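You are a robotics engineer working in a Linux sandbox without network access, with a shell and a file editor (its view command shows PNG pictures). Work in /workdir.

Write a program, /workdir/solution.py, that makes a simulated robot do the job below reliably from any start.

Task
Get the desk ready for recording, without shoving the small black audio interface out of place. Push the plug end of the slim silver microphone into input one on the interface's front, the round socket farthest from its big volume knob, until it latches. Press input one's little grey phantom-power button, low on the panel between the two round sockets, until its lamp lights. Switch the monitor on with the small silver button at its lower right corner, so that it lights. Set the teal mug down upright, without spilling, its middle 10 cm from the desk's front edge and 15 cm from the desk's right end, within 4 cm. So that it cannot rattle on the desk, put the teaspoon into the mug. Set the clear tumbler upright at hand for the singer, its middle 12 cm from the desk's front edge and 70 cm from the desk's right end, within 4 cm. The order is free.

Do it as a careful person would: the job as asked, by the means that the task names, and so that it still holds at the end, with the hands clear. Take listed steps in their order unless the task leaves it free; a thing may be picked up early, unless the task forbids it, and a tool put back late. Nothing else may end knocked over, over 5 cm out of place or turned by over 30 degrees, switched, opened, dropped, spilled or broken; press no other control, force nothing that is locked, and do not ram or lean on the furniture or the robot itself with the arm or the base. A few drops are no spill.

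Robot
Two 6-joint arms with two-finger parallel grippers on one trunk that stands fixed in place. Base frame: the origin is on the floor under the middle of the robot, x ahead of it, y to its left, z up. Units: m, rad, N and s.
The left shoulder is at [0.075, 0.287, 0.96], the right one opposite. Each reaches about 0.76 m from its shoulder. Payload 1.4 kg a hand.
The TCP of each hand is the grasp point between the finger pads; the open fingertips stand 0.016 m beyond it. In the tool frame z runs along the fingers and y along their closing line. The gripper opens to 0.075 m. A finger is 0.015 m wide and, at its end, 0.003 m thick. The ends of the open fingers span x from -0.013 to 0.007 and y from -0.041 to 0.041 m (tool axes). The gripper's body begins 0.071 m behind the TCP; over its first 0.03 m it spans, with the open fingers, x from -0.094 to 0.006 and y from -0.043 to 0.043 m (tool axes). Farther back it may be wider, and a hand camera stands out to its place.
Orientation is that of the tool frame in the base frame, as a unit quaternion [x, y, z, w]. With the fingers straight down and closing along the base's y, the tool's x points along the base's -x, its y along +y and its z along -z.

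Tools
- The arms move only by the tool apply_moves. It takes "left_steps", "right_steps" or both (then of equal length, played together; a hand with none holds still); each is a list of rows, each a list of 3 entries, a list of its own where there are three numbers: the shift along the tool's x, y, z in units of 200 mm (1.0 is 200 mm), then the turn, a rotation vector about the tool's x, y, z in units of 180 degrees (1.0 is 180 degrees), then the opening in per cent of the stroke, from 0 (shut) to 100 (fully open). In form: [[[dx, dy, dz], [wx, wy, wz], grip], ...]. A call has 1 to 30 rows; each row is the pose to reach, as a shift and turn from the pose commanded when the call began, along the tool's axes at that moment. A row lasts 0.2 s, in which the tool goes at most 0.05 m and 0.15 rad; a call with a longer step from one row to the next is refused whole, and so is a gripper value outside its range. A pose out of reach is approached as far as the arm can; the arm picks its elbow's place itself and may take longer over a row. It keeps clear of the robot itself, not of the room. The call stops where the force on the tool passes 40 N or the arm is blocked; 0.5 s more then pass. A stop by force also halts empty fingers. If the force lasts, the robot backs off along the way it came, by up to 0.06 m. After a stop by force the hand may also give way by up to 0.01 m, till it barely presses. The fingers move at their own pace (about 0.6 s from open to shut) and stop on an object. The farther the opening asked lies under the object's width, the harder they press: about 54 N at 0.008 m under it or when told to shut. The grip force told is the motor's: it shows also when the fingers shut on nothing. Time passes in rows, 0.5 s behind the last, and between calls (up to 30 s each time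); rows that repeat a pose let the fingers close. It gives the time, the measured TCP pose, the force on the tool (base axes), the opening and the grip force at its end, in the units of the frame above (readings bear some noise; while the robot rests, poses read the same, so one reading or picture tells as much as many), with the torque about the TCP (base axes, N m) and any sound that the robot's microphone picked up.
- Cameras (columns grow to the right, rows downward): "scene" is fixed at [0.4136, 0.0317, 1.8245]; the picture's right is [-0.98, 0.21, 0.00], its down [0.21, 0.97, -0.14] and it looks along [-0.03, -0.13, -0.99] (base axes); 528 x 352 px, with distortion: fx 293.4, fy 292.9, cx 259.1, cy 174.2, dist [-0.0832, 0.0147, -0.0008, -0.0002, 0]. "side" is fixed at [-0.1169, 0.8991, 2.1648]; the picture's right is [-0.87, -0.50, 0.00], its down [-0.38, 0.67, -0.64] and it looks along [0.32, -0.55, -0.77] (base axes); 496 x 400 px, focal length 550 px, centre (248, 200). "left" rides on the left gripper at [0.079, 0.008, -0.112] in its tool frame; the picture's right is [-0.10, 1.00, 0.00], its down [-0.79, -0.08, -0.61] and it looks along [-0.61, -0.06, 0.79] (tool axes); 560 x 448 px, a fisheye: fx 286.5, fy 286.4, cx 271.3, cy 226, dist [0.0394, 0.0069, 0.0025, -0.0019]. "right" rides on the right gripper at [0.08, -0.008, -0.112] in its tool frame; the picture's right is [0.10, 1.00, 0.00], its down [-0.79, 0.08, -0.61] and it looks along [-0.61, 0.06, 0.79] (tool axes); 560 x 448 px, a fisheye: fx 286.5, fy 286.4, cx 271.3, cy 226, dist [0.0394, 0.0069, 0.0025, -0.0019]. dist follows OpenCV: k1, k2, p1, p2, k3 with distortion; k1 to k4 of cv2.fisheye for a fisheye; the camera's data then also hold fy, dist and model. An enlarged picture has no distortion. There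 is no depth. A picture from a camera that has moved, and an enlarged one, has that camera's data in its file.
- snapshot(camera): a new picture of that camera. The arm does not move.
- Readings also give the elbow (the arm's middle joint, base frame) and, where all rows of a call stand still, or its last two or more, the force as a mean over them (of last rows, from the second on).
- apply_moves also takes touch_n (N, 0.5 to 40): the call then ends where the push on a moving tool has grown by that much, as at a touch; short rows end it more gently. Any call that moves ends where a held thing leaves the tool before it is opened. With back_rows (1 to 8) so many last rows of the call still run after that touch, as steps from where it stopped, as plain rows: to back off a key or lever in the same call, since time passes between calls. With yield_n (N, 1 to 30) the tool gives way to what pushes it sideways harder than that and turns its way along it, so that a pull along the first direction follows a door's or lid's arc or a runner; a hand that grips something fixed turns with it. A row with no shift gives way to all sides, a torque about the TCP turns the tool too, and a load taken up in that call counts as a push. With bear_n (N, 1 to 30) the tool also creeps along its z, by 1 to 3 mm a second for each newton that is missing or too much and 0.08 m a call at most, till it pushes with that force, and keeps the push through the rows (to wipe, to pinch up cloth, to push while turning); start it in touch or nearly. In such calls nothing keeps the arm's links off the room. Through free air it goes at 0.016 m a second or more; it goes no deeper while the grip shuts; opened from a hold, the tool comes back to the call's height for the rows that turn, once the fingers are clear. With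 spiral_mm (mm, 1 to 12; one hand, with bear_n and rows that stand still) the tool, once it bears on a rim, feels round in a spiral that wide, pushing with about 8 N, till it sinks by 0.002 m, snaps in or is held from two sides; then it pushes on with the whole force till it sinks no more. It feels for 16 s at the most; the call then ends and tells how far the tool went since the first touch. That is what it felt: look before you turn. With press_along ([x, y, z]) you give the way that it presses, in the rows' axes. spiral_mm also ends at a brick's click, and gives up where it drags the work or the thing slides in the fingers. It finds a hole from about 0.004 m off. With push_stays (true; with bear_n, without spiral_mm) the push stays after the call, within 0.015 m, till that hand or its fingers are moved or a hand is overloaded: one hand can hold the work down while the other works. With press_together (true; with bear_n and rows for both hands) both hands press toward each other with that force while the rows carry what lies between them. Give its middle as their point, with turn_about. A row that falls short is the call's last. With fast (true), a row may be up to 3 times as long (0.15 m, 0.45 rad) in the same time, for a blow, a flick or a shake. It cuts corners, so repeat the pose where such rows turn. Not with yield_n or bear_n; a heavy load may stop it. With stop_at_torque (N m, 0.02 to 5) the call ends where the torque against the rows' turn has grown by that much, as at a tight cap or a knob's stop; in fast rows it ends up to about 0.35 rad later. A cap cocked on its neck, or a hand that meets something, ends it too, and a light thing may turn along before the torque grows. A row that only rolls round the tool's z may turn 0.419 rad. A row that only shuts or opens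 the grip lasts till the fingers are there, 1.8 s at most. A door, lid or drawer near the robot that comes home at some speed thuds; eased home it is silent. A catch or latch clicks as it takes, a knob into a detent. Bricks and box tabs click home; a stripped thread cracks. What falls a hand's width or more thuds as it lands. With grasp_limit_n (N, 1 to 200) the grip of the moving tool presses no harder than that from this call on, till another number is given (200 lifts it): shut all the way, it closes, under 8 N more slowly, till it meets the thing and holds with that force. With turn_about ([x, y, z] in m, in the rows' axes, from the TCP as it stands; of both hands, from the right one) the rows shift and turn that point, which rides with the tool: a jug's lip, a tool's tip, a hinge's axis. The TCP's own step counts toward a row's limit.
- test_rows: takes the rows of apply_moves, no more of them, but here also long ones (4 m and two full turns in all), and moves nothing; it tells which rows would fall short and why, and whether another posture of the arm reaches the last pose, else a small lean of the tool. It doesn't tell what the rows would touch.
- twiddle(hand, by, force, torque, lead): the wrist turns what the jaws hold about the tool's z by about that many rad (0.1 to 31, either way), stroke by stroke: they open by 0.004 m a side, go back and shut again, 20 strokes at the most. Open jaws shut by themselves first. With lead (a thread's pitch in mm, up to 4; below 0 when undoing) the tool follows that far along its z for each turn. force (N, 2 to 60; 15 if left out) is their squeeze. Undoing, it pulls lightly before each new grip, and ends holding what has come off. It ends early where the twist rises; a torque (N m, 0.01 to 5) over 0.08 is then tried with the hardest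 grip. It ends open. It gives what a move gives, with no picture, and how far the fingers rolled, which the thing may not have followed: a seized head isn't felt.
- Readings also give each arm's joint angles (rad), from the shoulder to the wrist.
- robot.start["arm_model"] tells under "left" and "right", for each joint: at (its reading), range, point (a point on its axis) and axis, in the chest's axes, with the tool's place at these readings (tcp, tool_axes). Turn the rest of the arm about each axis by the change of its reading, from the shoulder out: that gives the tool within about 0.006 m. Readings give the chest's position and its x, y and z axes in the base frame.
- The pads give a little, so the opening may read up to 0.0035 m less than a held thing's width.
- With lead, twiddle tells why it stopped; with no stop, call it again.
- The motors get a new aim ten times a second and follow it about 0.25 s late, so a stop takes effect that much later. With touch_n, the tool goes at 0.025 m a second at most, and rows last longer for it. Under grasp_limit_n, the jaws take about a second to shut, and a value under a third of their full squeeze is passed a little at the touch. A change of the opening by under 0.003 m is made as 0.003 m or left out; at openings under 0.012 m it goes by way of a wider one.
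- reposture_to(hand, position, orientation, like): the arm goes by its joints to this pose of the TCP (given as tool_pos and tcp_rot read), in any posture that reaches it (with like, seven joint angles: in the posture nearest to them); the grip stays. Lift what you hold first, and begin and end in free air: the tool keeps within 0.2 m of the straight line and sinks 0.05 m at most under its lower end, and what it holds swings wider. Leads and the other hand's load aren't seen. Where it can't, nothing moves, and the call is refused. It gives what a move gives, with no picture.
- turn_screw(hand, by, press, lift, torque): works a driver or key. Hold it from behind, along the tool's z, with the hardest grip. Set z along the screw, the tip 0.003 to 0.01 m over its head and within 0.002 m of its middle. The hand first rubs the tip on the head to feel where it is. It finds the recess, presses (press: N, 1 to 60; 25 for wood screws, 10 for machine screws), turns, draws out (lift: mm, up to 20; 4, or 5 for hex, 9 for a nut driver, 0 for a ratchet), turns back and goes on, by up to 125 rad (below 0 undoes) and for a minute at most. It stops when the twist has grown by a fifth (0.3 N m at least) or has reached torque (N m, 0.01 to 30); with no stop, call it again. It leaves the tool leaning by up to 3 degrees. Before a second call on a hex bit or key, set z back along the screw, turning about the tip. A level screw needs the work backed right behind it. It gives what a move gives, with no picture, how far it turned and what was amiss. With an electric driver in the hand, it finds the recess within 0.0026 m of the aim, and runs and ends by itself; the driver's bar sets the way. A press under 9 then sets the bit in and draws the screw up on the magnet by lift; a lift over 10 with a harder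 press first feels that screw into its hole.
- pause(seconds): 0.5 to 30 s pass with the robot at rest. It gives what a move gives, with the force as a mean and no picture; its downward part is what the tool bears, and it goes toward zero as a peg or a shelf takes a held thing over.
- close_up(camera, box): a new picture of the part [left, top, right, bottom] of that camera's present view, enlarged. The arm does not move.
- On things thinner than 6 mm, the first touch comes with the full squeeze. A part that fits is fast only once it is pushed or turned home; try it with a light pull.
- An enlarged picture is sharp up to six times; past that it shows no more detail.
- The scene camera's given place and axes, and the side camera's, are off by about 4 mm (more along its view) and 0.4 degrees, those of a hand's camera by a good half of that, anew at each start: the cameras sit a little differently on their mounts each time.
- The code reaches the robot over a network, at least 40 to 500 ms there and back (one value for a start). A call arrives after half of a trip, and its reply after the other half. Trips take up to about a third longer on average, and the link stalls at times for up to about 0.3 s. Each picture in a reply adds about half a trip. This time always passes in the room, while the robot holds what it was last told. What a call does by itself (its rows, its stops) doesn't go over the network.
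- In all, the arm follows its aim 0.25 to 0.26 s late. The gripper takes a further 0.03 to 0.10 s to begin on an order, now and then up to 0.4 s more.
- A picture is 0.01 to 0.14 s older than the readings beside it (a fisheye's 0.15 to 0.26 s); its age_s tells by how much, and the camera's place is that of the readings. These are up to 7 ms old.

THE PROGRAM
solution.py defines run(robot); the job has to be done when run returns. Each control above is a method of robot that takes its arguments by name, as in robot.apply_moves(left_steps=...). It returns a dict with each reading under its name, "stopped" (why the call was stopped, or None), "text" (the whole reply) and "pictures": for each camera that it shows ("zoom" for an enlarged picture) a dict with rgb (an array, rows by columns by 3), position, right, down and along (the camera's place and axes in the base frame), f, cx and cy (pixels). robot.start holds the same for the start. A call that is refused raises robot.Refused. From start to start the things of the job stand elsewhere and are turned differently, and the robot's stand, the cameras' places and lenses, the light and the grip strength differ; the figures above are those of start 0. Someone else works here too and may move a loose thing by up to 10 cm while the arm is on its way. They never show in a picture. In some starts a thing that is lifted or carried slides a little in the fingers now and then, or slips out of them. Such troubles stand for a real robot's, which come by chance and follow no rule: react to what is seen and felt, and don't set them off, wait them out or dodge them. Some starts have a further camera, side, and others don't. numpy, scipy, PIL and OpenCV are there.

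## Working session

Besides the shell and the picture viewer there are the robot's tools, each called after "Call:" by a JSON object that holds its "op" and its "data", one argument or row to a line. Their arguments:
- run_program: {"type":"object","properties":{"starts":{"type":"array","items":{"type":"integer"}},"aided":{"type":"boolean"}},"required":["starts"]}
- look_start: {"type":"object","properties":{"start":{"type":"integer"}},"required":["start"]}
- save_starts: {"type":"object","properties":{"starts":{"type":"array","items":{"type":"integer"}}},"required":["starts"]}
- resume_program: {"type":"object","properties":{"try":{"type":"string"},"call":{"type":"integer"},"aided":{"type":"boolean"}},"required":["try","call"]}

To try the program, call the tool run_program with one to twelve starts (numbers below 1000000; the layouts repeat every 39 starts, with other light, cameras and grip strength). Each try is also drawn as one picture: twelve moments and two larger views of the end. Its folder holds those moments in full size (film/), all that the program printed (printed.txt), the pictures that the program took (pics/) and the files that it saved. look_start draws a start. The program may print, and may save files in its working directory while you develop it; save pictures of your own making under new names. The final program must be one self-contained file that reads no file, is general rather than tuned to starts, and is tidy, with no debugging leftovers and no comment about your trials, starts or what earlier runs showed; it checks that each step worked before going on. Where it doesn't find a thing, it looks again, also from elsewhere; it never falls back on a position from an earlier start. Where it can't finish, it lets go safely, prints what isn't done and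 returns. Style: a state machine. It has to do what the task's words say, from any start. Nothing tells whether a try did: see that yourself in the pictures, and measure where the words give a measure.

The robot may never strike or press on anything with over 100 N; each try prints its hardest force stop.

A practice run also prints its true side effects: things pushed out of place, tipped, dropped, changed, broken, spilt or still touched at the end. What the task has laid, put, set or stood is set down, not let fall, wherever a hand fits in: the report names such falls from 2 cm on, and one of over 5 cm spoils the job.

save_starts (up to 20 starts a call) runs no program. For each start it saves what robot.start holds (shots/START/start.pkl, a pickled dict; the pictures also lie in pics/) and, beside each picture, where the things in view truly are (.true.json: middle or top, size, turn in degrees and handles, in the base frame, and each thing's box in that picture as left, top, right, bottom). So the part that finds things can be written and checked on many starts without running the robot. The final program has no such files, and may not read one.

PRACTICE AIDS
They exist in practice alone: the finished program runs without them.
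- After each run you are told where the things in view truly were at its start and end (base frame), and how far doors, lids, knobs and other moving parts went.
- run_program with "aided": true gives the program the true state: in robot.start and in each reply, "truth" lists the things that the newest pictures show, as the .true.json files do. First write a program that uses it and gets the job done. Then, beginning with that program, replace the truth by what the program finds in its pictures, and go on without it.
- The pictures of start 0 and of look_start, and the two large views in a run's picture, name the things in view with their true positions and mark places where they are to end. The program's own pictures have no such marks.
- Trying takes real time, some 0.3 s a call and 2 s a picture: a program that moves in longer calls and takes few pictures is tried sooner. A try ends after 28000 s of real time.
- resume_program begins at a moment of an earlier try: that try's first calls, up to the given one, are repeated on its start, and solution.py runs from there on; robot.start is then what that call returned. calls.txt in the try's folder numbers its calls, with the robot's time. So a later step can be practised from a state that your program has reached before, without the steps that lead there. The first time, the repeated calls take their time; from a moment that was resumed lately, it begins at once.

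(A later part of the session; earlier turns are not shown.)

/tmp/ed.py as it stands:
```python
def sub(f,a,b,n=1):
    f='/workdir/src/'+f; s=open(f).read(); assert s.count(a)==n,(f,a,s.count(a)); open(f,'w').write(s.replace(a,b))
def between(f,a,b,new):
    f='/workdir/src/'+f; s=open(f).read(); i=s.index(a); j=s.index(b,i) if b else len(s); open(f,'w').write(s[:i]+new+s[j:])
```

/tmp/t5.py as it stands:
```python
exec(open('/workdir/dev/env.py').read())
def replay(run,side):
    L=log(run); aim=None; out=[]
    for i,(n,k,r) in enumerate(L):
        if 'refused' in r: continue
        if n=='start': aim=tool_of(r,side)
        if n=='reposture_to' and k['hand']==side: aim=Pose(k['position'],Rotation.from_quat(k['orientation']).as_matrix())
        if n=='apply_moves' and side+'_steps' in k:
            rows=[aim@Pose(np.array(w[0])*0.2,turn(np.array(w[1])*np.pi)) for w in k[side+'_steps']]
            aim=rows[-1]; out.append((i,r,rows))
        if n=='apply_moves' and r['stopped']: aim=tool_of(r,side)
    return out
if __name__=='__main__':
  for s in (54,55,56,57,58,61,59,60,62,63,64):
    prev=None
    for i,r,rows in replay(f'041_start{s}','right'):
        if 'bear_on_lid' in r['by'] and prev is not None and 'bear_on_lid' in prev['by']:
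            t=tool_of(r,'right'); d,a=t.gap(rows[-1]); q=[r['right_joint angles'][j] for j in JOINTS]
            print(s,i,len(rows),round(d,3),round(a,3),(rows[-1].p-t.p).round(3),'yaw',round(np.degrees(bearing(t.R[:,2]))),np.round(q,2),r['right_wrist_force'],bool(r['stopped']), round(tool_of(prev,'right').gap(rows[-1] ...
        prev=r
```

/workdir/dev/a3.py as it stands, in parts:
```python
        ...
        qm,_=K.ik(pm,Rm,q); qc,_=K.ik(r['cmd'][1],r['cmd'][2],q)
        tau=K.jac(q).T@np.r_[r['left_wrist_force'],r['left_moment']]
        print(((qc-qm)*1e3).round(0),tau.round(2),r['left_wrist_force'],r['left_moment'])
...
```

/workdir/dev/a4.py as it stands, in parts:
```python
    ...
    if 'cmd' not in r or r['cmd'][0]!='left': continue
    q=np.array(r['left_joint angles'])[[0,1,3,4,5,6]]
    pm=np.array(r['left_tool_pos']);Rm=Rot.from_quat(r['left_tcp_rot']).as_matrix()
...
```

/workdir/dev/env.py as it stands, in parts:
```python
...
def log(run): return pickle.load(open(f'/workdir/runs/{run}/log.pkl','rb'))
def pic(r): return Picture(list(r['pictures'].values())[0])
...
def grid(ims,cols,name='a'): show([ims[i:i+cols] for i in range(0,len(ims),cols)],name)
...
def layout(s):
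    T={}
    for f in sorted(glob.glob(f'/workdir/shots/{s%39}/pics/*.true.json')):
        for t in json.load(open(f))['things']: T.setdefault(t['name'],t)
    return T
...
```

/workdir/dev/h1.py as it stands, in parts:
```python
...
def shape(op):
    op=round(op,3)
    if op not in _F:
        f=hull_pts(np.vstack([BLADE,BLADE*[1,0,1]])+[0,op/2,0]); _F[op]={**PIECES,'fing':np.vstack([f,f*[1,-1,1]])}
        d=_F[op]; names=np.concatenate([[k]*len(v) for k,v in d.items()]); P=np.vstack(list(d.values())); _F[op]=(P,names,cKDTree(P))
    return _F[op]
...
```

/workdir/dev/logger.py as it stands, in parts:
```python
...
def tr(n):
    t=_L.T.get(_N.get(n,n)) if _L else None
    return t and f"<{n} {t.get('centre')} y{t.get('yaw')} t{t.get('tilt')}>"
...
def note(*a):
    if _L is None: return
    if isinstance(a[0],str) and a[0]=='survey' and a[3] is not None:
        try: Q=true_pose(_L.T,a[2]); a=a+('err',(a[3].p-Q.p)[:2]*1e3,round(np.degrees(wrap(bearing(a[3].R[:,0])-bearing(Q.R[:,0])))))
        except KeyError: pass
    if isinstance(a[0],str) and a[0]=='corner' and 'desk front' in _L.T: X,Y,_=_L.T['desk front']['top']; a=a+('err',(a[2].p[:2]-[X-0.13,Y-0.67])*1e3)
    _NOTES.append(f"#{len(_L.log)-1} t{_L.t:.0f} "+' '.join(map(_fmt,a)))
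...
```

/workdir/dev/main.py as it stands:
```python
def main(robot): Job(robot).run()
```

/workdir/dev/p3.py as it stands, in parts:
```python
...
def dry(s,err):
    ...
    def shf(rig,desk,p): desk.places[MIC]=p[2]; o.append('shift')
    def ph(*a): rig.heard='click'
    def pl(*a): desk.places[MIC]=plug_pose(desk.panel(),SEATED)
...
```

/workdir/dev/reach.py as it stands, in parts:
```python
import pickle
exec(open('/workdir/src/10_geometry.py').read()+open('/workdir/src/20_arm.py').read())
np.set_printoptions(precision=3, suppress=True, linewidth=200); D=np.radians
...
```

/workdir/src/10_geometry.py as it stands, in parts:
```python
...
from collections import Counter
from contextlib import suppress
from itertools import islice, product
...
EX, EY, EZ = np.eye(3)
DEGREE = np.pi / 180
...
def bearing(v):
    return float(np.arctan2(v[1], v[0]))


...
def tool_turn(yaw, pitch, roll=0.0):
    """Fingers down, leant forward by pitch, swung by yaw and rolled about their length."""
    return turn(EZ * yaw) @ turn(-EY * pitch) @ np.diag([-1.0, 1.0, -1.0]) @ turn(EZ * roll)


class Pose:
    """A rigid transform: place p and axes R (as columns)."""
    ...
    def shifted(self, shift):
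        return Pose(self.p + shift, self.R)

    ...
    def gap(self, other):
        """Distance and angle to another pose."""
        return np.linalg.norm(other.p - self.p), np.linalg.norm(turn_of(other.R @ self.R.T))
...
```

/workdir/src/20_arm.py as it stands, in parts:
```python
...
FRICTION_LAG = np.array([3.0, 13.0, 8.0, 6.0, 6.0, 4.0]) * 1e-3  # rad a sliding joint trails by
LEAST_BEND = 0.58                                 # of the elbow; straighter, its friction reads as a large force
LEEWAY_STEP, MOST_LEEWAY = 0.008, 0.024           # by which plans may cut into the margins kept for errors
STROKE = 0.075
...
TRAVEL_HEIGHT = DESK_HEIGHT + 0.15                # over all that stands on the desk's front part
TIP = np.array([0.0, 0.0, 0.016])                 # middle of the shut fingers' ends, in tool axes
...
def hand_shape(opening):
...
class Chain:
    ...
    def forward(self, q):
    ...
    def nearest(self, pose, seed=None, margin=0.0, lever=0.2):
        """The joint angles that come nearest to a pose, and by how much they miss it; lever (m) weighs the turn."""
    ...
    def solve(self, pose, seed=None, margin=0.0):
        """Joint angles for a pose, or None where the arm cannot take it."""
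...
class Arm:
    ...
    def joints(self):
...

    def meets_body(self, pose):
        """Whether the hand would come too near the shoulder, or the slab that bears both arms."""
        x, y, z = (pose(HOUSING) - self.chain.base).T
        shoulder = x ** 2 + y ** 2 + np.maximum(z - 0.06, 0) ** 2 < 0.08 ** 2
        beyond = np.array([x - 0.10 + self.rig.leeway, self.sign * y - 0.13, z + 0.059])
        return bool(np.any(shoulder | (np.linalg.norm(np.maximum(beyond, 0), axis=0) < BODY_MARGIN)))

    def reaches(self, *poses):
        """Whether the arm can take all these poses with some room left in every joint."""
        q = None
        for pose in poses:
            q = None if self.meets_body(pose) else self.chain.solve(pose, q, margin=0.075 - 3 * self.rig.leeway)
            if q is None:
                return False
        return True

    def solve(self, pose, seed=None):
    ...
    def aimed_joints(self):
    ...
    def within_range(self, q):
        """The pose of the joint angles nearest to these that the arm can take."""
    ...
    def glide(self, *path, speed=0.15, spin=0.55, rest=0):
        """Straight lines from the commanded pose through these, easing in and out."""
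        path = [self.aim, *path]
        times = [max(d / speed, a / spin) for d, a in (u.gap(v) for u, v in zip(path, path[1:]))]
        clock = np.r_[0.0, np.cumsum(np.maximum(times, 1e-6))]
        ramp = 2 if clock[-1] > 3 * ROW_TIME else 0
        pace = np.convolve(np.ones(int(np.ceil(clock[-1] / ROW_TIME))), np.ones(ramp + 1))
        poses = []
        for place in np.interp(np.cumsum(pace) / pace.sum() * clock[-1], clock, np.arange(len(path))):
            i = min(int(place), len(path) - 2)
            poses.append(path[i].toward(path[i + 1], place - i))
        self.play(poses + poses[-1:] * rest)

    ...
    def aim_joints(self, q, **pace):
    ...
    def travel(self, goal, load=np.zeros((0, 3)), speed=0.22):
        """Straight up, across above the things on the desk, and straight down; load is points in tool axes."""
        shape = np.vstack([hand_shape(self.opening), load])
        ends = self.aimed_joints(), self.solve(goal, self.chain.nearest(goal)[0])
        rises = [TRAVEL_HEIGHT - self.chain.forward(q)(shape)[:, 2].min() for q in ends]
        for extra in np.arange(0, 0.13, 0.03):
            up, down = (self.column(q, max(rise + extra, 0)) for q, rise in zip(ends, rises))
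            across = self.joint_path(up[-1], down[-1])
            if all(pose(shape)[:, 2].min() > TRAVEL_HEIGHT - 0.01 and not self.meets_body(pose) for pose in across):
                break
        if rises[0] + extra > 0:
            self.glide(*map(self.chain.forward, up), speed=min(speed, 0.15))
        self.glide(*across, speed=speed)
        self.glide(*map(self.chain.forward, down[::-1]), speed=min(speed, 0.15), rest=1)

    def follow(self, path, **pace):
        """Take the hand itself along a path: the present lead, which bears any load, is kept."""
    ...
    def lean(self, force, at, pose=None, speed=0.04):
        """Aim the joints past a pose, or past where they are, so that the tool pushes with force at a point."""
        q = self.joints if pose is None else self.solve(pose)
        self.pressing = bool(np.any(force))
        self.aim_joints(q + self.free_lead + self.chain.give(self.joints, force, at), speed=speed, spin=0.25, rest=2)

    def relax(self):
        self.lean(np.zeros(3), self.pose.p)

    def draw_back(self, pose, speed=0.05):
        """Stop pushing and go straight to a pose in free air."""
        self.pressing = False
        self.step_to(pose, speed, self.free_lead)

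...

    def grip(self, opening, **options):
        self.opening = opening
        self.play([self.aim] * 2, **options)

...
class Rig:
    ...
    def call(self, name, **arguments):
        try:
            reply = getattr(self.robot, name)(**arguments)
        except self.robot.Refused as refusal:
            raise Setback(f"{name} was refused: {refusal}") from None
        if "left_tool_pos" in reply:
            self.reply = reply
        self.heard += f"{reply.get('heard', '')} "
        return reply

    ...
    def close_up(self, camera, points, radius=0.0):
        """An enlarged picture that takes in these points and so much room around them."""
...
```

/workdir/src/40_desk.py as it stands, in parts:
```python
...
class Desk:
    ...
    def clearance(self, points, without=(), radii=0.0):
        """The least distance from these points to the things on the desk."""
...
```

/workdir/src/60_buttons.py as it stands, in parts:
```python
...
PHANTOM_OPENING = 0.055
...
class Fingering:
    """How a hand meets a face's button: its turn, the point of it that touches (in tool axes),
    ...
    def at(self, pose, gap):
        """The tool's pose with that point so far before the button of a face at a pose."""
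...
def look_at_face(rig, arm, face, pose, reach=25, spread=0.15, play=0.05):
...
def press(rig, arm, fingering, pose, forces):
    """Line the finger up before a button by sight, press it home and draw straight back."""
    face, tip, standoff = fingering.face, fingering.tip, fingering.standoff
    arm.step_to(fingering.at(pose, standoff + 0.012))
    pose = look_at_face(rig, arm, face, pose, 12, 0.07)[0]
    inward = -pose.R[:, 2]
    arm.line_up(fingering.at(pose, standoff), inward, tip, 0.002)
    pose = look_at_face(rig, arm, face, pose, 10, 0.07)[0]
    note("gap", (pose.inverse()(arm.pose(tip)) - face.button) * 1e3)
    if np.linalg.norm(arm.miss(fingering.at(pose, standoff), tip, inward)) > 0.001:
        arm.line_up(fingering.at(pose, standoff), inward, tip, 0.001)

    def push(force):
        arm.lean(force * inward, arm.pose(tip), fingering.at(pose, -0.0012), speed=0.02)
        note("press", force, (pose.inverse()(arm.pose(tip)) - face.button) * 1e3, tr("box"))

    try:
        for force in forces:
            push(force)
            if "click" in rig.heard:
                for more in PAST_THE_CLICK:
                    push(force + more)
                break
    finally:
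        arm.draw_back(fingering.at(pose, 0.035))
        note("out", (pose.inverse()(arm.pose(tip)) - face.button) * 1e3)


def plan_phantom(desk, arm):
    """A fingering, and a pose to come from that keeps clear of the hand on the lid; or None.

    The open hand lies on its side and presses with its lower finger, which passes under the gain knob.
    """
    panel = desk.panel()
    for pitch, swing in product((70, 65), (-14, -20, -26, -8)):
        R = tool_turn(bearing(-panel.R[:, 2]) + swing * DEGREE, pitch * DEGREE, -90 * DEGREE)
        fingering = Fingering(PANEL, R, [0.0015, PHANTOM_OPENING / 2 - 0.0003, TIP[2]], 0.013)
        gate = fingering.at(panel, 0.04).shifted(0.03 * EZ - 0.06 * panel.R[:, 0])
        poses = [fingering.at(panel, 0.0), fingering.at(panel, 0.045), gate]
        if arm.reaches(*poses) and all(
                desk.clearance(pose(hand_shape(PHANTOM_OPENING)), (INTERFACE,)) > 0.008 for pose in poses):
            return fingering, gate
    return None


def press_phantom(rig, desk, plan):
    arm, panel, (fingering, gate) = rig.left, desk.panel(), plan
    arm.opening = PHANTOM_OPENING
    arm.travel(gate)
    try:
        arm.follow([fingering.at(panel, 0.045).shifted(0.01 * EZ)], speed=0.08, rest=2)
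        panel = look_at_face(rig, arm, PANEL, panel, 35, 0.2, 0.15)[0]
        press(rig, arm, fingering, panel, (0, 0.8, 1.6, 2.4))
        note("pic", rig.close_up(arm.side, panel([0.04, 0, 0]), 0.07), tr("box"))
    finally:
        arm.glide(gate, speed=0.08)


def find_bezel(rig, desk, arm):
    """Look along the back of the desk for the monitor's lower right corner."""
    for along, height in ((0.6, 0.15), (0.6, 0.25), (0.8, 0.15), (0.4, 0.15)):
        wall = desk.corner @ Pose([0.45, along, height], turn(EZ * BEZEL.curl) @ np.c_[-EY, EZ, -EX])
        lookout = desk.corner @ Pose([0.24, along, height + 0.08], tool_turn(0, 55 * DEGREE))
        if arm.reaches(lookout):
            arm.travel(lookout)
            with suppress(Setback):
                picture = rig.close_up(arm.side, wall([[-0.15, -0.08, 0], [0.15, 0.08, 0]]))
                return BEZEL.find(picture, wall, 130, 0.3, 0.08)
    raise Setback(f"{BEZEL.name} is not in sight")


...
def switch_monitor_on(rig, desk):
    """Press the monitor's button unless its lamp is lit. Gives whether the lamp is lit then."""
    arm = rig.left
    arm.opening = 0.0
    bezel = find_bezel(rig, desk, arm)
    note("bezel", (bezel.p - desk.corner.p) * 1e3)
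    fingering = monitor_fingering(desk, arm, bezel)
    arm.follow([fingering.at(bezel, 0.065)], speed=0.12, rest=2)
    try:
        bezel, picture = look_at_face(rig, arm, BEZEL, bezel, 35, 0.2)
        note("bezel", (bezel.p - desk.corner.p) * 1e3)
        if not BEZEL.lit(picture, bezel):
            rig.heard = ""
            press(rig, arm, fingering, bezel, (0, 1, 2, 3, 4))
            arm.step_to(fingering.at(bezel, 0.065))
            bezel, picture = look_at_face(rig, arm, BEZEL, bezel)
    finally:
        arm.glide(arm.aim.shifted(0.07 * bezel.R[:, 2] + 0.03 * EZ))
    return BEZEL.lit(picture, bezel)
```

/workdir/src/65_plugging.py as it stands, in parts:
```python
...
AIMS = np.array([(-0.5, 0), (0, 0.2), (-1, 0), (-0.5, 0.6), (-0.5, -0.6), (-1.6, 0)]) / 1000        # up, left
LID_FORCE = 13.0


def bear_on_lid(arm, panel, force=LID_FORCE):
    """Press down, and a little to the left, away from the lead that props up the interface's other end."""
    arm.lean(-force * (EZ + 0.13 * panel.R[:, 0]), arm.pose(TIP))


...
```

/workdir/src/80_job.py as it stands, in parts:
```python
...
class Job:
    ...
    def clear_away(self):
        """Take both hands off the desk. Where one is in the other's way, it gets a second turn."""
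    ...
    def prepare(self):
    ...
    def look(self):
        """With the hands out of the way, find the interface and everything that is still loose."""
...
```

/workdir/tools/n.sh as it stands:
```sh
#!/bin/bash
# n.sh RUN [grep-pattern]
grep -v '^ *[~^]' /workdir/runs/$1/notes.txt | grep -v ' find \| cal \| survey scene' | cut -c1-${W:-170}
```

```bash
cd /workdir && python3 tools/c.py 035_start11 117 126 right | cut -c1-220;  python3 tools/c.py 035_start11 139 146 right | cut -c1-220
```

```text
120 ['glide', 'travel', 'steady_interface'] 30 [0.6359, -0.059, 0.9078] [-2.2, -1.0, -0.1] [0.03, 0.02, -0.02] [0.311, 1.159, 0.454, 0.867, 1.121, -0.508] 
121 ['glide', 'travel', 'steady_interface'] 2 [0.6082, -0.0408, 0.8604] [11.1, 4.0, -1.7] [-0.04, 0.07, -0.03] [0.353, 1.201, 0.515, 0.887, 1.112, -0.524] 
122 ['glide', 'travel', 'park'] 2 [0.5949, -0.0461, 0.8602] [3.0, 1.7, -1.5] [-0.02, 0.06, -0.02] [0.351, 1.201, 0.496, 0.969, 1.11, -0.522] 
123 ['glide', 'travel', 'park'] 2 [0.5791, -0.0515, 0.846] [-2.7, -1.0, -1.8] [-0.02, 0.04, 0.02] [0.353, 1.213, 0.506, 1.028, 1.11, -0.522] 
124 ['glide', 'travel', 'park'] 2 [0.5605, -0.059, 0.8581] [-4.6, -1.4, -1.5] [0.0, 0.06, -0.03] [0.351, 1.182, 0.508, 1.126, 1.108, -0.515] 
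125 ['glide', 'travel', 'park'] 2 [0.5486, -0.0627, 0.8656] [6.3, 2.4, 1.2] [-0.06, 0.09, -0.02] [0.351, 1.169, 0.497, 1.192, 1.107, -0.513] 
126 ['glide', 'travel', 'park'] 2 [0.5404, -0.0653, 0.8514] [7.2, 2.4, -0.5] [0.0, 0.03, -0.01] [0.351, 1.194, 0.503, 1.215, 1.108, -0.513] 
139 ['glide', 'travel', 'park'] 3 [0.5344, -0.0696, 0.8226] [-6.3, -1.2, -1.3] [-0.01, -0.03, 0.01] [0.349, 1.244, 0.513, 1.206, 1.115, -0.489] 
140 ['glide', 'travel', 'park'] 3 [0.5328, -0.0694, 0.8162] [4.5, 1.0, -1.3] [0.03, -0.07, -0.01] [0.349, 1.25, 0.525, 1.196, 1.117, -0.489] 
141 ['glide', 'travel', 'park'] 3 [0.5376, -0.0677, 0.8329] [-5.1, -1.2, -2.0] [-0.01, -0.07, -0.01] [0.351, 1.227, 0.506, 1.206, 1.117, -0.483] 
142 ['glide', 'travel', 'park'] 3 [0.5334, -0.0687, 0.8185] [1.3, 0.7, -1.9] [0.0, -0.07, -0.02] [0.351, 1.246, 0.524, 1.197, 1.117, -0.483] 
143 ['glide', 'travel', 'park'] 3 [0.5331, -0.0681, 0.8174] [-0.7, -0.3, -2.0] [-0.02, -0.09, 0.02] [0.353, 1.257, 0.508, 1.206, 1.117, -0.483] 
144 ['glide', 'travel', 'park'] 3 [0.5297, -0.0701, 0.8084] [2.5, 0.5, -0.4] [0.0, -0.06, 0.01] [0.351, 1.267, 0.522, 1.203, 1.117, -0.483] 
145 ['glide', 'travel', 'park'] 3 [0.5422, -0.0667, 0.8277] [7.1, 3.4, -0.2] [0.01, -0.06, -0.02] [0.349, 1.229, 0.524, 1.169, 1.117, -0.48] 
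146 ['glide', 'travel', 'park'] 3 [0.5313, -0.071, 0.8265] [-13.7, -3.3, -4.0] [-0.03, -0.05, -0.03] [0.347, 1.23, 0.525, 1.218, 1.119, -0.48] 
```

```bash
cd /workdir && cp -r src /tmp/src_before9 && cat dev/head.txt && python3 - <<'E'
exec(open('/tmp/ed.py').read())
sub('20_arm.py','''LEAST_BEND = 0.58                                 # of the elbow; straighter, its friction reads as a large force
''','''LEAST_BEND, STRETCHED_BEND = 0.58, 0.2            # of the elbow; near straight, its friction reads as a large force
LEAN_STEP = 0.045                                 # of the command in one call; more counts as being blocked
''')
sub('20_arm.py','''    def meets_body(self, pose):''','''    def meets_body(self, pose, leeway):''')
sub('20_arm.py','''x - 0.10 + self.rig.leeway,''','''x - 0.10 + leeway,''')
sub('20_arm.py','''    def reaches(self, *poses):
        """Whether the arm can take all these poses with some room left in every joint."""
        q = None
        for pose in poses:
            q = None if self.meets_body(pose) else self.chain.solve(pose, q, margin=0.075 - 3 * self.rig.leeway)
''','''    def reaches(self, *poses, strictly=False):
        """Whether the arm can take all these poses with some room left in every joint."""
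        q, leeway = None, min(self.rig.leeway, 0.0) if strictly else self.rig.leeway
        for pose in poses:
            q = None if self.meets_body(pose, leeway) else self.chain.solve(pose, q, margin=0.075 - 3 * leeway)
''')
sub('20_arm.py','''            if all(pose(shape)[:, 2].min() > TRAVEL_HEIGHT - 0.01 and not self.meets_body(pose) for pose in across):
''','''            if all(pose(shape)[:, 2].min() > TRAVEL_HEIGHT - 0.01 and not self.meets_body(pose, self.rig.leeway)
                   for pose in across):
''')
sub('20_arm.py','''        path = [self.aim, *path]
        times = [max(d / speed, a / spin)''','''        bend = min(self.joints[2], self.chain.nearest(path[-1], self.joints)[0][2])
        path, speed = [self.aim, *path], speed * np.clip(bend / LEAST_BEND, 0.4, 1.0) ** 2
        times = [max(d / speed, a / spin)''')
sub('20_arm.py','''        q = self.joints if pose is None else self.solve(pose)
        self.pressing = bool(np.any(force))
        self.aim_joints(q + self.free_lead + self.chain.give(self.joints, force, at), speed=speed, spin=0.25, rest=2)
''','''        q = self.joints if pose is None else self.solve(pose)
        start, end = self.aimed_joints(), q + self.free_lead + self.chain.give(self.joints, force, at)
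        self.pressing = bool(np.any(force))
        calls = int(self.aim.gap(self.within_range(end))[0] / LEAN_STEP) + 1 if self.pressing else 1
        for stage in np.linspace(start, end, calls + 1)[1:]:
            self.aim_joints(stage, speed=speed, spin=0.25, rest=2)
''')
sub('20_arm.py','''    def grip(self, opening, **options):''','''    @contextmanager
    def stretched(self):
        """Let the elbow go nearly straight for a while."""
        self.chain.low[2] = STRETCHED_BEND
        try:
            yield
        finally:
            self.chain.low[2] = LEAST_BEND

    def grip(self, opening, **options):''')
sub('65_plugging.py','''LID_FORCE = 13.0
''','''LID_FORCE = 13.0
MOST_WRIST_GIVE = 0.33                                             # rad; more counts as being blocked
''')
sub('65_plugging.py','''    arm.lean(-force * (EZ + 0.13 * panel.R[:, 0]), arm.pose(TIP))
''','''    way = -EZ - 0.13 * panel.R[:, 0]
    give = arm.pose.gap(arm.chain.forward(arm.joints + arm.chain.give(arm.joints, way, arm.pose(TIP))))[1]
    note("give", give, MOST_WRIST_GIVE / give)
    arm.lean(min(force, MOST_WRIST_GIVE / give) * way, arm.pose(TIP))
''')
between('60_buttons.py','def plan_phantom(','def find_bezel(','''def plan_phantom(desk, arm):
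    """A fingering, a pose to look from, and one to come from that keeps clear of the hand on the lid; or None.

    The open hand lies on its side and presses with its lower finger, which passes under the gain knob.
    Where the robot's body is in the way, it points more steeply until it is near the panel.
    """
    panel, tip = desk.panel(), [0.0015, PHANTOM_OPENING / 2 - 0.0003, TIP[2]]
    for dip, pitch, swing in product((0, 8, 14), (70, 65), (-14, -20, -26, -8)):
        yaw = bearing(-panel.R[:, 2]) + swing * DEGREE
        fingering, coming = (Fingering(PANEL, tool_turn(yaw, (pitch - less) * DEGREE, -90 * DEGREE), tip, 0.013)
                             for less in (0, dip))
        near = [fingering.at(panel, 0.0), fingering.at(panel, 0.035)]
        far = [coming.at(panel, 0.045).shifted(0.01 * EZ), coming.at(panel, 0.04).shifted(0.03 * EZ - 0.06 * panel.R[:, 0])]
        if arm.reaches(*near) and arm.reaches(*far, strictly=True) and all(
                desk.clearance(pose(hand_shape(PHANTOM_OPENING)), (INTERFACE,)) > 0.008 for pose in near + far):
            note("phantom", dip, pitch, swing)
            return fingering, *far
    return None


def press_phantom(rig, desk, plan):
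    arm, panel, (fingering, lookout, gate) = rig.left, desk.panel(), plan
    arm.opening = PHANTOM_OPENING
    arm.travel(gate)
    try:
        arm.follow([lookout], speed=0.08, rest=2)
        panel = look_at_face(rig, arm, PANEL, panel, 35, 0.2, 0.15)[0]
        press(rig, arm, fingering, panel, (0, 0.8, 1.6, 2.4))
        note("pic", rig.close_up(arm.side, panel([0.04, 0, 0]), 0.07), tr("box"))
    finally:
        arm.glide(gate, speed=0.08)


''')
sub('60_buttons.py','''arm.draw_back(fingering.at(pose, 0.035))''','''arm.draw_back(fingering.at(pose, standoff + 0.015))''')
sub('60_buttons.py','''            press(rig, arm, fingering, bezel, (0, 1, 2, 3, 4))
''','''            with arm.stretched():
                press(rig, arm, fingering, bezel, (0, 1, 2, 3, 4))
''')
E
sed -i 's/from contextlib import suppress/from contextlib import contextmanager, suppress/' src/10_geometry.py dev/head.txt; grep -n 'import' src/*.py dev/head.txt; grep -n 'meets_body' src/*.py dev/*.py | head
cat > dev/m1.py <<'E'
def main(robot):
    J=Job(robot); J.prepare(); J.look()
    for i in range(3):
        try:
            note('lit',switch_monitor_on(J.rig,J.desk)); break
        except Setback as e: note('SETBACK',e); J.clear_away()
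    J.clear_away()
E
tools/mk.sh dev/m1.py
```

```text
"""Gets the desk ready for recording.

A state machine (Job) looks at the desk, chooses a part of the job that is not done, plans it from what it
has seen, does it by sight and touch, and looks again. A step that does not work out raises Setback; the
machine then puts down whatever is held and looks anew.
"""
src/10_geometry.py:1:import re
src/10_geometry.py:2:from collections import Counter
src/10_geometry.py:3:from contextlib import contextmanager, suppress
src/10_geometry.py:4:from itertools import islice, product
src/10_geometry.py:6:import cv2
src/10_geometry.py:7:import numpy as np
src/10_geometry.py:8:from scipy.optimize import least_squares
src/10_geometry.py:9:from scipy.spatial.transform import Rotation
src/20_arm.py:138:    def meets_body(self, pose, leeway):
src/20_arm.py:149:            q = None if self.meets_body(pose, leeway) else self.chain.solve(pose, q, margin=0.075 - 3 * leeway)
src/20_arm.py:239:            if all(pose(shape)[:, 2].min() > TRAVEL_HEIGHT - 0.01 and not self.meets_body(pose, self.rig.leeway)
```

Call:
{"op": "run_program", "data": {
  "starts": [58,19,50,97],
  "aided": true
}}

```text
start 58: the program ran to its end; ended at 92 s after 46 calls; force stops 0; side effects: none; picture: runs/045_start58/film.png
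truly, at the start (base frame, m): audio interface middle [0.655, -0.057, 0.761], turned -84.0 degrees; mug middle [0.477, -0.313, 0.775], turned 1.0 degrees; desk front top [0.485, 0.25, 0.728], turned -90.0 degrees; teaspoon middle [0.471, -0.093, 0.735], turned -113.0 degrees; tumbler middle [0.594, 0.249, 0.774], turned -151.0 degrees; condenser microphone middle [0.432, 0.2, 0.738], turned -90.0 degrees; input one gain knob middle [0.58, 0.003, 0.78], turned to 0.0 degrees (shut 0.0, open 270.0); input two gain knob middle [0.584, -0.04, 0.781], turned to 0.0 degrees (shut 0.0, open 270.0); monitor mix knob middle [0.587, -0.058, 0.78], turned to 135.0 degrees (shut 0.0, open 270.0)
truly, at the end (base frame, m): audio interface middle [0.655, -0.057, 0.761], turned -84.0 degrees; monitor power button middle [0.821, 0.135, 0.868], slid to -0.0 (shut 0.0, open 0.002); mug middle [0.477, -0.313, 0.775], turned 1.0 degrees; desk front top [0.485, 0.25, 0.728], turned -90.0 degrees; teaspoon middle [0.471, -0.093, 0.735], turned -113.0 degrees; tumbler middle [0.594, 0.249, 0.774], turned -151.0 degrees
truly, parts that move: input one gain knob turns from 0 (shut) to 270 (open) degrees: 0 at the start, 0 to 0 on the way, 0 at the end; input two gain knob turns from 0 (shut) to 270 (open) degrees: 0 at the start, 0 to 0 on the way, 0 at the end; monitor mix knob turns from 0 (shut) to 270 (open) degrees: 135 at the start, 135 to 135 on the way, 135 at the end; monitor power button slides from 0 (shut) to 2 (open) mm: -0 at the start, -0 to 1.2 on the way, -0 at the end; keypad zero key slides from 0 (shut) to 2 (open) mm: -0 at the start, -0 to -0 on the way, -0 at the end; right shift key slides from 0 (shut) to 2 (open) mm: -0 at the start, -0 to -0 on the way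, -0 at the end; return key slides from 0 (shut) to 2 (open) mm: -0 at the start, -0 to -0 on the way, -0 at the end; delete key slides from 0 (shut) to 2 (open) mm: -0 at the start, -0 to -0 on the way, -0 at the end

start 19: the program ran to its end; ended at 76 s after 40 calls; force stops 0; side effects: none; picture: runs/045_start19/film.png
truly, at the start (base frame, m): audio interface middle [0.655, -0.057, 0.761], turned -84.0 degrees; mug middle [0.477, -0.313, 0.775], turned 1.0 degrees; desk front top [0.485, 0.25, 0.728], turned -90.0 degrees; teaspoon middle [0.471, -0.093, 0.735], turned -113.0 degrees; tumbler middle [0.594, 0.249, 0.774], turned -151.0 degrees; condenser microphone middle [0.432, 0.2, 0.738], turned -90.0 degrees; headphone volume knob middle [0.597, -0.158, 0.783], turned to 0.0 degrees (shut 0.0, open 270.0); main volume knob middle [0.592, -0.129, 0.776], turned to 45.0 degrees (shut 0.0, open 270.0); monitor mix knob middle [0.587, -0.059, 0.78], turned to 135.0 degrees (shut 0.0, open 270.0); headphone plug middle [0.602, -0.158, 0.755], turned -84.0 degrees; input one gain knob middle [0.58, 0.003, 0.78], turned to 0.0 degrees (shut 0.0, open 270.0)
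truly, at the end (base frame, m): audio interface middle [0.655, -0.057, 0.761], turned -84.0 degrees; monitor power button middle [0.821, 0.135, 0.868], slid to -0.0 (shut 0.0, open 0.002); mug middle [0.477, -0.313, 0.775], turned 1.0 degrees; desk front top [0.485, 0.25, 0.728], turned -90.0 degrees; teaspoon middle [0.471, -0.093, 0.735], turned -113.0 degrees; tumbler middle [0.594, 0.249, 0.774], turned -151.0 degrees
truly, parts that move: headphone volume knob turns from 0 (shut) to 270 (open) degrees: 0 at the start, 0 to 0 on the way, 0 at the end; main volume knob turns from 0 (shut) to 270 (open) degrees: 45 at the start, 45 to 45 on the way, 45 at the end; monitor mix knob turns from 0 (shut) to 270 (open) degrees: 135 at the start, 135 to 135 on the way, 135 at the end; input one gain knob turns from 0 (shut) to 270 (open) degrees: 0 at the start, 0 to 0 on the way, 0 at the end; enter key slides from 0 (shut) to 2 (open) mm: -0 at the start, -0 to -0 on the way, -0 at the end; keypad point key slides from 0 (shut) to 2 (open) mm: -0 at the start, -0 to -0 on the way, -0 at the end; keypad equals key slides from 0 (shut) to 2 (open) mm: -0 at the start, -0 to -0 on the way, -0 at the end; keypad three key slides from 0 (shut) to 2 (open) mm: -0 at the start, -0 to -0 on the way, -0 at the end

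start 50: the program ran to its end; ended at 75 s after 47 calls; force stops 0; side effects: none; picture: runs/045_start50/film.png
truly, at the start (base frame, m): audio interface middle [0.655, -0.057, 0.761], turned -84.0 degrees; mug middle [0.424, -0.318, 0.775], turned 165.0 degrees; desk front top [0.485, 0.25, 0.728], turned -90.0 degrees; teaspoon middle [0.413, -0.222, 0.735], turned 11.0 degrees; tumbler middle [0.526, 0.374, 0.774], turned 73.0 degrees; condenser microphone middle [0.432, 0.2, 0.738], turned -90.0 degrees; monitor mix knob middle [0.587, -0.058, 0.78], turned to 135.0 degrees (shut 0.0, open 270.0); main volume knob middle [0.592, -0.129, 0.776], turned to 45.0 degrees (shut 0.0, open 270.0); headphone plug middle [0.602, -0.158, 0.755], turned -84.0 degrees
truly, at the end (base frame, m): audio interface middle [0.655, -0.057, 0.761], turned -84.0 degrees; monitor power button middle [0.821, 0.135, 0.868], slid to -0.0 (shut 0.0, open 0.002); mug middle [0.424, -0.318, 0.775], turned 165.0 degrees; desk front top [0.485, 0.25, 0.728], turned -90.0 degrees; teaspoon middle [0.413, -0.222, 0.735], turned 11.0 degrees; tumbler middle [0.526, 0.374, 0.774], turned 73.0 degrees
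truly, parts that move: monitor mix knob turns from 0 (shut) to 270 (open) degrees: 135 at the start, 135 to 135 on the way, 135 at the end; main volume knob turns from 0 (shut) to 270 (open) degrees: 45 at the start, 45 to 45 on the way, 45 at the end; monitor power button slides from 0 (shut) to 2 (open) mm: -0 at the start, -0 to 1.5 on the way, -0 at the end; enter key slides from 0 (shut) to 2 (open) mm: -0 at the start, -0 to -0 on the way, -0 at the end; keypad point key slides from 0 (shut) to 2 (open) mm: -0 at the start, -0 to -0 on the way, -0 at the end; keypad equals key slides from 0 (shut) to 2 (open) mm: -0 at the start, -0 to -0 on the way, -0 at the end; keypad three key slides from 0 (shut) to 2 (open) mm: -0 at the start, -0 to -0 on the way, -0 at the end; keypad zero key slides from 0 (shut) to 2 (open) mm: -0 at the start, -0 to -0 on the way, -0 at the end

start 97: the program ran to its end; ended at 70 s after 45 calls; force stops 0; side effects: none; picture: runs/045_start97/film.png
truly, at the start (base frame, m): audio interface middle [0.655, -0.057, 0.761], turned -84.0 degrees; mug middle [0.477, -0.313, 0.775], turned 1.0 degrees; desk front top [0.485, 0.25, 0.728], turned -90.0 degrees; teaspoon middle [0.471, -0.093, 0.735], turned -113.0 degrees; tumbler middle [0.594, 0.249, 0.774], turned -151.0 degrees; condenser microphone middle [0.432, 0.2, 0.738], turned -90.0 degrees; main volume knob middle [0.592, -0.129, 0.776], turned to 45.0 degrees (shut 0.0, open 270.0); monitor mix knob middle [0.587, -0.059, 0.78], turned to 135.0 degrees (shut 0.0, open 270.0); headphone plug middle [0.602, -0.158, 0.755], turned -84.0 degrees
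truly, at the end (base frame, m): audio interface middle [0.655, -0.057, 0.761], turned -84.0 degrees; monitor power button middle [0.821, 0.135, 0.868], slid to -0.0 (shut 0.0, open 0.002); mug middle [0.477, -0.313, 0.775], turned 1.0 degrees; desk front top [0.485, 0.25, 0.728], turned -90.0 degrees; teaspoon middle [0.471, -0.093, 0.735], turned -113.0 degrees; tumbler middle [0.594, 0.249, 0.774], turned -151.0 degrees
truly, parts that move: main volume knob turns from 0 (shut) to 270 (open) degrees: 45 at the start, 45 to 45 on the way, 45 at the end; monitor mix knob turns from 0 (shut) to 270 (open) degrees: 135 at the start, 135 to 135 on the way, 135 at the end; monitor power button slides from 0 (shut) to 2 (open) mm: -0 at the start, -0 to 0.6 on the way, -0 at the end; input one phantom power button slides from 0 (shut) to 2 (open) mm: -0 at the start, -0 to -0 on the way, -0 at the end; keypad equals key slides from 0 (shut) to 2 (open) mm: -0 at the start, -0 to -0 on the way, -0 at the end; keypad plus key slides from 0 (shut) to 2 (open) mm: -0 at the start, -0 to -0 on the way, -0 at the end; keypad zero key slides from 0 (shut) to 2 (open) mm: -0 at the start, -0 to -0 on the way, -0 at the end; keypad slash key slides from 0 (shut) to 2 (open) mm: -0 at the start, -0 to -0 on the way, -0 at the end
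```

```bash
cd /workdir && for s in 58 19 50 97; do echo "-- $s"; W=200 tools/n.sh 045_start$s | sed -n '/bezel/,$p'; done; python3 - <<'E'
exec(open('/tmp/t5.py').read().split("if __name__")[0])
for run in ('045_start58','045_start19','045_start97'):
    print(run)
    for i,r,rows in replay(run,'left'):
        if 'press' in r['by']: print(i,r['by'][2:5],len(rows),rows[-1].p,r['left_tool_pos'],np.array(r['left_joint angles'])[JOINTS],r['left_wrist_force'],[l for l in r['text'].split('\n') if 'reach' in l])
E
```

```text
-- 58
#25 t47 bezel [463.2 548.9 130.7]
#27 t52 bezel [471.2 548.5 133.4]
#27 t52 lamp 68 188
#31 t60   line [-0.504 -0.926 0.909]
#32 t60 gap [ 0.9 1. 28.2]
#34 t65   line [ 0.195 0.296 -0.648]
#35 t69 press 0 [-0.966 -0.495 -0.752] <box [0.655, -0.057, 0.761] y-84.0 t81>
#36 t70   ! click  ['glide', 'aim_joints', 'lean', 'push']
#36 t70 press 1 [-0.961 -0.263 -1.261] <box [0.655, -0.057, 0.761] y-84.0 t81>
#37 t72 press 2 [-0.688 -0.085 -1.417] <box [0.655, -0.057, 0.761] y-84.0 t81>
#38 t73 press 3 [-0.641 0.037 -1.417] <box [0.655, -0.057, 0.761] y-84.0 t81>
#39 t76 out [-0.1 -9.4 44.2]
#42 t80 lamp 178 195
#42 t80 lit True
#46 t92 end real 108 cpu 11.1
-- 19
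#25 t38 bezel [466.2 564.9 132.2]
#25 t38 SETBACK something is in the way of the monitor's button
#31 t53 bezel [466.3 565.1 132.5]
#31 t53 SETBACK something is in the way of the monitor's button
#37 t68 bezel [466.2 565.1 132.6]
#37 t68 SETBACK something is in the way of the monitor's button
#40 t76 end real 89.5 cpu 11.6
-- 50
#25 t37 bezel [471.6 549.1 135.8]
#27 t41 bezel [477.4 556.7 139.1]
#27 t41 lamp 56 156
#31 t47   line [-0.659 -0.417 0.86 ]
#32 t47 gap [ 0.8 1. 28.4]
#34 t51   line [-0.052 0.498 -1.328]
#36 t54   line [0.135 0.631 0.518]
#37 t57   ! click  ['glide', 'aim_joints', 'lean', 'push']
#37 t57 press 0 [-1.7 0.4 -1.6] <box [0.655, -0.057, 0.761] y-84.0 t81>
#38 t58 press 1 [-1.8 0.4 -2.6] <box [0.655, -0.057, 0.761] y-84.0 t81>
#39 t60 press 2 [-2.1 0.4 -2.8] <box [0.655, -0.057, 0.761] y-84.0 t81>
#40 t62 out [-1.2 -7.5 43.4]
#43 t65 lamp 134 163
#43 t65 lit True
#47 t75 end real 91.6 cpu 11
-- 97
#25 t36 bezel [466. 563.3 132.6]
#27 t40 bezel [473.2 563.4 133.8]
#27 t40 lamp 52 160
#31 t46   line [-0.697 -0.285 0.529]
#32 t46 gap [-0.2 0.6 28.1]
#33 t50 press 0 [-0.124 -1.248 -0.917] <box [0.655, -0.057, 0.761] y-84.0 t81>
#34 t51 press 1 [-0.03 -1.146 -0.838] <box [0.655, -0.057, 0.761] y-84.0 t81>
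#35 t52 press 2 [-0.6 -0.9 -1.6] <box [0.655, -0.057, 0.761] y-84.0 t81>
#36 t53 press 3 [-0.3 -0.8 -1.7] <box [0.655, -0.057, 0.761] y-84.0 t81>
#37 t54 press 4 [-0.6 0.4 -1.6] <box [0.655, -0.057, 0.761] y-84.0 t81>
#38 t57 out [ 0.1 -24.5 44.3]
#41 t60 lamp 150 170
#41 t60 lit True
#45 t70 end real 90.5 cpu 11
045_start58
28 ['glide', 'step_to', 'press'] 7 [0.7724 0.148  0.8552] [0.7725, 0.1462, 0.8634] [ 0.218  1.278  1.079 -0.791  1.597 -0.003] [-0.6, -0.2, -0.4] []
30 ['glide', 'run_up', 'line_up'] 2 [0.7695 0.1389 0.8549] [0.7716, 0.1429, 0.8631] [ 0.227  1.278  1.079 -0.791  1.616  0.016] [0.2, 0.8, 1.0] []
31 ['run_up', 'line_up', 'press'] 8 [0.783  0.1462 0.8545] [0.7826, 0.1434, 0.8637] [ 0.218  1.323  0.974 -0.726  1.599  0.01 ] [-7.9, 1.3, 2.6] []
33 ['glide', 'run_up', 'line_up'] 3 [0.7699 0.1398 0.8538] [0.7674, 0.1438, 0.8342] [ 0.227  1.314  1.075 -0.773  1.613  0.01 ] [6.1, -0.7, -4.2] []
34 ['run_up', 'line_up', 'press'] 8 [0.7833 0.1471 0.8535] [0.7832, 0.1446, 0.862] [ 0.218  1.328  0.967 -0.728  1.597 -0.005] [-14.5, 2.5, 4.6] []
35 ['glide', 'aim_joints', 'lean'] 14 [0.8113 0.1414 0.8539] [0.8114, 0.1397, 0.8622] [ 0.216  1.536  0.527 -0.492  1.595 -0.005] [-7.3, 0.7, 2.8] []
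36 ['glide', 'aim_joints', 'lean'] 3 [0.8118 0.1414 0.8565] [0.8119, 0.1396, 0.8625] [ 0.216  1.539  0.513 -0.476  1.595 -0.005] [-5.8, 0.9, 1.4] []
37 ['glide', 'aim_joints', 'lean'] 3 [0.8123 0.1414 0.8592] [0.812, 0.1393, 0.8627] [ 0.216  1.541  0.508 -0.473  1.595 -0.005] [-6.7, 1.3, 2.3] []
38 ['glide', 'aim_joints', 'lean'] 3 [0.8127 0.1415 0.8618] [0.812, 0.1393, 0.8628] [ 0.216  1.541  0.51  -0.476  1.595 -0.005] [-4.3, 0.4, 1.1] []
39 ['glide', 'step_to', 'draw_back'] 10 [0.7682 0.1468 0.8682] [0.7671, 0.1474, 0.8536] [ 0.22   1.269  1.114 -0.796  1.604 -0.002] [5.6, -0.8, -3.5] []
045_start19
045_start97
28 ['glide', 'step_to', 'press'] 7 [0.7718 0.1484 0.855 ] [0.7717, 0.1466, 0.8636] [ 0.22   1.271  1.086 -0.784  1.604  0.002] [-5.7, 1.0, 2.5] []
30 ['glide', 'run_up', 'line_up'] 2 [0.7692 0.1394 0.854 ] [0.771, 0.1425, 0.8634] [ 0.225  1.271  1.086 -0.785  1.609  0.014] [-2.0, 0.1, 1.6] []
31 ['run_up', 'line_up', 'press'] 8 [0.7826 0.1467 0.8536] [0.782, 0.1447, 0.8629] [ 0.216  1.319  0.979 -0.728  1.59  -0.002] [-6.3, 1.7, 2.3] []
33 ['glide', 'aim_joints', 'lean'] 13 [0.8105 0.1411 0.8527] [0.8105, 0.1391, 0.861] [ 0.215  1.531  0.545 -0.506  1.59  -0.002] [-7.5, 1.7, 2.3] []
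34 ['glide', 'aim_joints', 'lean'] 3 [0.811  0.1412 0.8554] [0.8104, 0.139, 0.8611] [ 0.216  1.531  0.546 -0.506  1.593 -0.002] [-5.4, 0.0, 1.3] []
35 ['glide', 'aim_joints', 'lean'] 3 [0.8115 0.1412 0.858 ] [0.8113, 0.1394, 0.8614] [ 0.215  1.538  0.527 -0.494  1.59  -0.002] [-7.1, 0.9, 3.0] []
36 ['glide', 'aim_joints', 'lean'] 3 [0.812  0.1413 0.8606] [0.8113, 0.1391, 0.8615] [ 0.216  1.538  0.527 -0.494  1.592 -0.002] [-5.9, 1.6, 1.6] []
37 ['glide', 'aim_joints', 'lean'] 3 [0.8125 0.1413 0.8632] [0.8113, 0.1394, 0.8626] [ 0.215  1.536  0.529 -0.499  1.59  -0.003] [-4.2, 0.0, 0.8] []
38 ['glide', 'step_to', 'draw_back'] 10 [0.7676 0.1466 0.8532] [0.7661, 0.1474, 0.8383] [ 0.22   1.297  1.103 -0.796  1.599  0.   ] [6.8, -2.4, -3.3] []
```

```bash
cd /workdir && python3 - <<'E'
exec(open('dev/env.py').read())
T=layout(19)
for k,t in T.items():
    if 'key' not in k or k in('keyboard',) or 'zero' in k or 'enter' in k: print(k,t.get('centre') or t.get('top'),t.get('size'),t.get('yaw'))
L=log('045_start97'); ims=[]
for i,(n,k,r) in enumerate(L):
    if n=='close_up' and 'switch_monitor_on' in r['by']:
        im=pic(r).rgb; ims.append(cv2.resize(im,(300,int(300*im.shape[0]/im.shape[1]))))
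grid(ims,5)
E
ls runs/045_start58/film | head -20
```

```text
audio interface [0.655, -0.057, 0.761] [0.213, 0.043, 0.129] -84.0
mug [0.477, -0.313, 0.775] [0.116, 0.078, 0.095] 1.0
desk front [0.485, 0.25, 0.728] [1.22, 0.22] -90.0
teaspoon [0.471, -0.093, 0.735] [0.14, 0.029, 0.014] -113.0
tumbler [0.594, 0.249, 0.774] [0.08, 0.078, 0.092] -151.0
condenser microphone [0.432, 0.2, 0.738] [0.02, 0.021, 0.16] -90.0
headphone volume knob [0.597, -0.158, 0.783] None None
main volume knob [0.592, -0.129, 0.776] None None
monitor mix knob [0.587, -0.059, 0.78] None None
headphone plug [0.602, -0.158, 0.755] [0.01, 0.03, 0.046] -84.0
input one gain knob [0.58, 0.003, 0.78] None None
00_0s.png
01_8s.png
02_19s.png
03_25s.png
04_32s.png
05_46s.png
06_52s.png
07_65s.png
08_70s.png
09_76s.png
10_89s.png
11_92s.png
```

View /workdir/view/a.png

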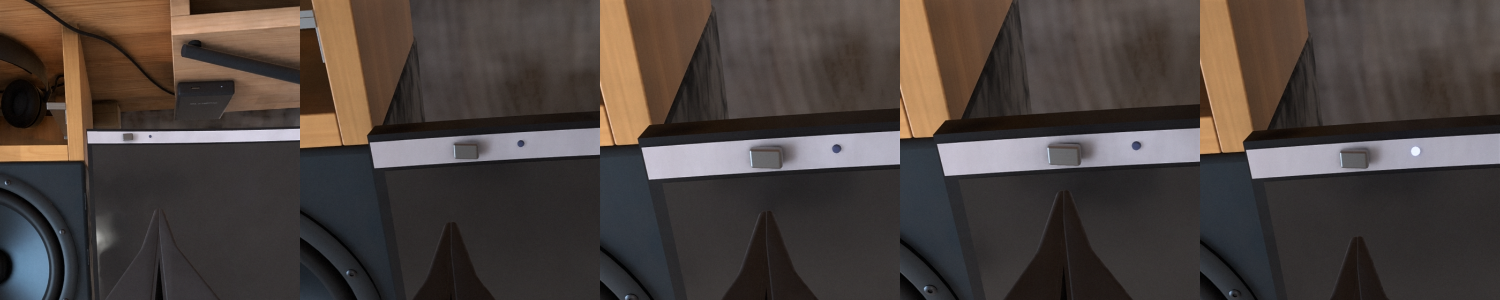

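```bash
cd /workdir && python3 - <<'E'
exec(open('/tmp/ed.py').read())
sub('20_arm.py','''        """Stop pushing and go straight to a pose in free air."""
        self.pressing = False
''','''        """Stop pushing, after a run-up, and go straight to a pose in free air."""
        self.pressing, self.sliding = False, np.sign(self.way_in)
''')
sub('60_buttons.py','(0, 1, 2, 3, 4))','(0, 1, 2, 3, 4, 6))')
s=open('/workdir/dev/p3.py').read()
s=s.replace("def ph(*a): rig.heard='click'","def ph(rig,desk,p): rig.heard='click'; o.append('ph%d/%d/%d'%tuple(round(np.degrees(v)) for v in (np.arccos(-p[0].R[2,2]),p[1].gap(Pose(p[1].p,p[0].R))[1],bearing(p[0].R[:,2]))))")
open('/workdir/dev/p3.py','w').write(s)
E
(python3 dev/p3.py "(-0.012,0.0)" 9 10 14 20 21 32 35 0 > /tmp/a1 &  python3 dev/p3.py "(0.012,0.008)" 9 10 14 20 11 19 18 22 > /tmp/a2; wait); cat /tmp/a1; echo; cat /tmp/a2
```

```text
9 turn +fetch_mic shift y80 ph65/0/-20 11s | 10 turn +fetch_mic roomtum shift y80 ph65/8/-8 12s | 14 turn +fetch_mic shift y80 ph65/8/-8 13s | 20 +fetch_mic +fetch_mic shift y80 ph70/8/-15 26s | 21 turn +fetch_mic shift y80 ph65/0/-20 10s | 32 turn +fetch_mic shift y80 ph65/0/-20 13s | 35 +fetch_mic shift y80 ph65/0/-20 13s | 0 turn y80 ph70/0/-8 1s | 
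9 turn shift y80 ph70/0/-2 1s | 10 turn roomtum shift y80 ph65/0/-8 5s | 14 turn shift y80 ph65/0/-8 2s | 20 shift y80 ph70/0/-3 1s | 11 turn y45 ph70/0/-8 mon0.66 1s | 19 y45 ph70/0/-8 mon0.66 0s | 18 turn y55 ph70/0/-8 1s | 22 y55 ph70/0/-8 0s | 
```

```bash
cd /workdir && python3 - <<'E'
exec(open('/tmp/ed.py').read())
sub('60_buttons.py','for dip, pitch, swing in product((0, 8, 14), (70, 65), (-14, -20, -26, -8)):','for strictly, dip, pitch, swing in product((True, False), (0, 8, 14), (70, 65), (-14, -20, -26, -8)):')
sub('60_buttons.py','if arm.reaches(*near) and','if arm.reaches(*near, strictly=strictly) and')
E
(python3 dev/p3.py "(-0.012,0.0)" 9 14 20 > /tmp/a1 &  python3 dev/p3.py "(-0.016,-0.008)" 10 20 > /tmp/a2; wait); cat /tmp/a1; echo; cat /tmp/a2; tools/mk.sh dev/main.py
```

```text
9 turn +fetch_mic shift y80 ph65/0/-20 11s | 14 turn +fetch_mic shift y80 ph65/8/-8 13s | 20 +fetch_mic +fetch_mic shift y80 ph70/8/-15 25s | 
10 turn turn turn turn turn turn turn turn +fetch_mic +fetch_mic roomtum shift y80 ph65/8/-14 28s | 20 +fetch_mic +fetch_mic shift y80 ph65/8/-15 22s | 
```

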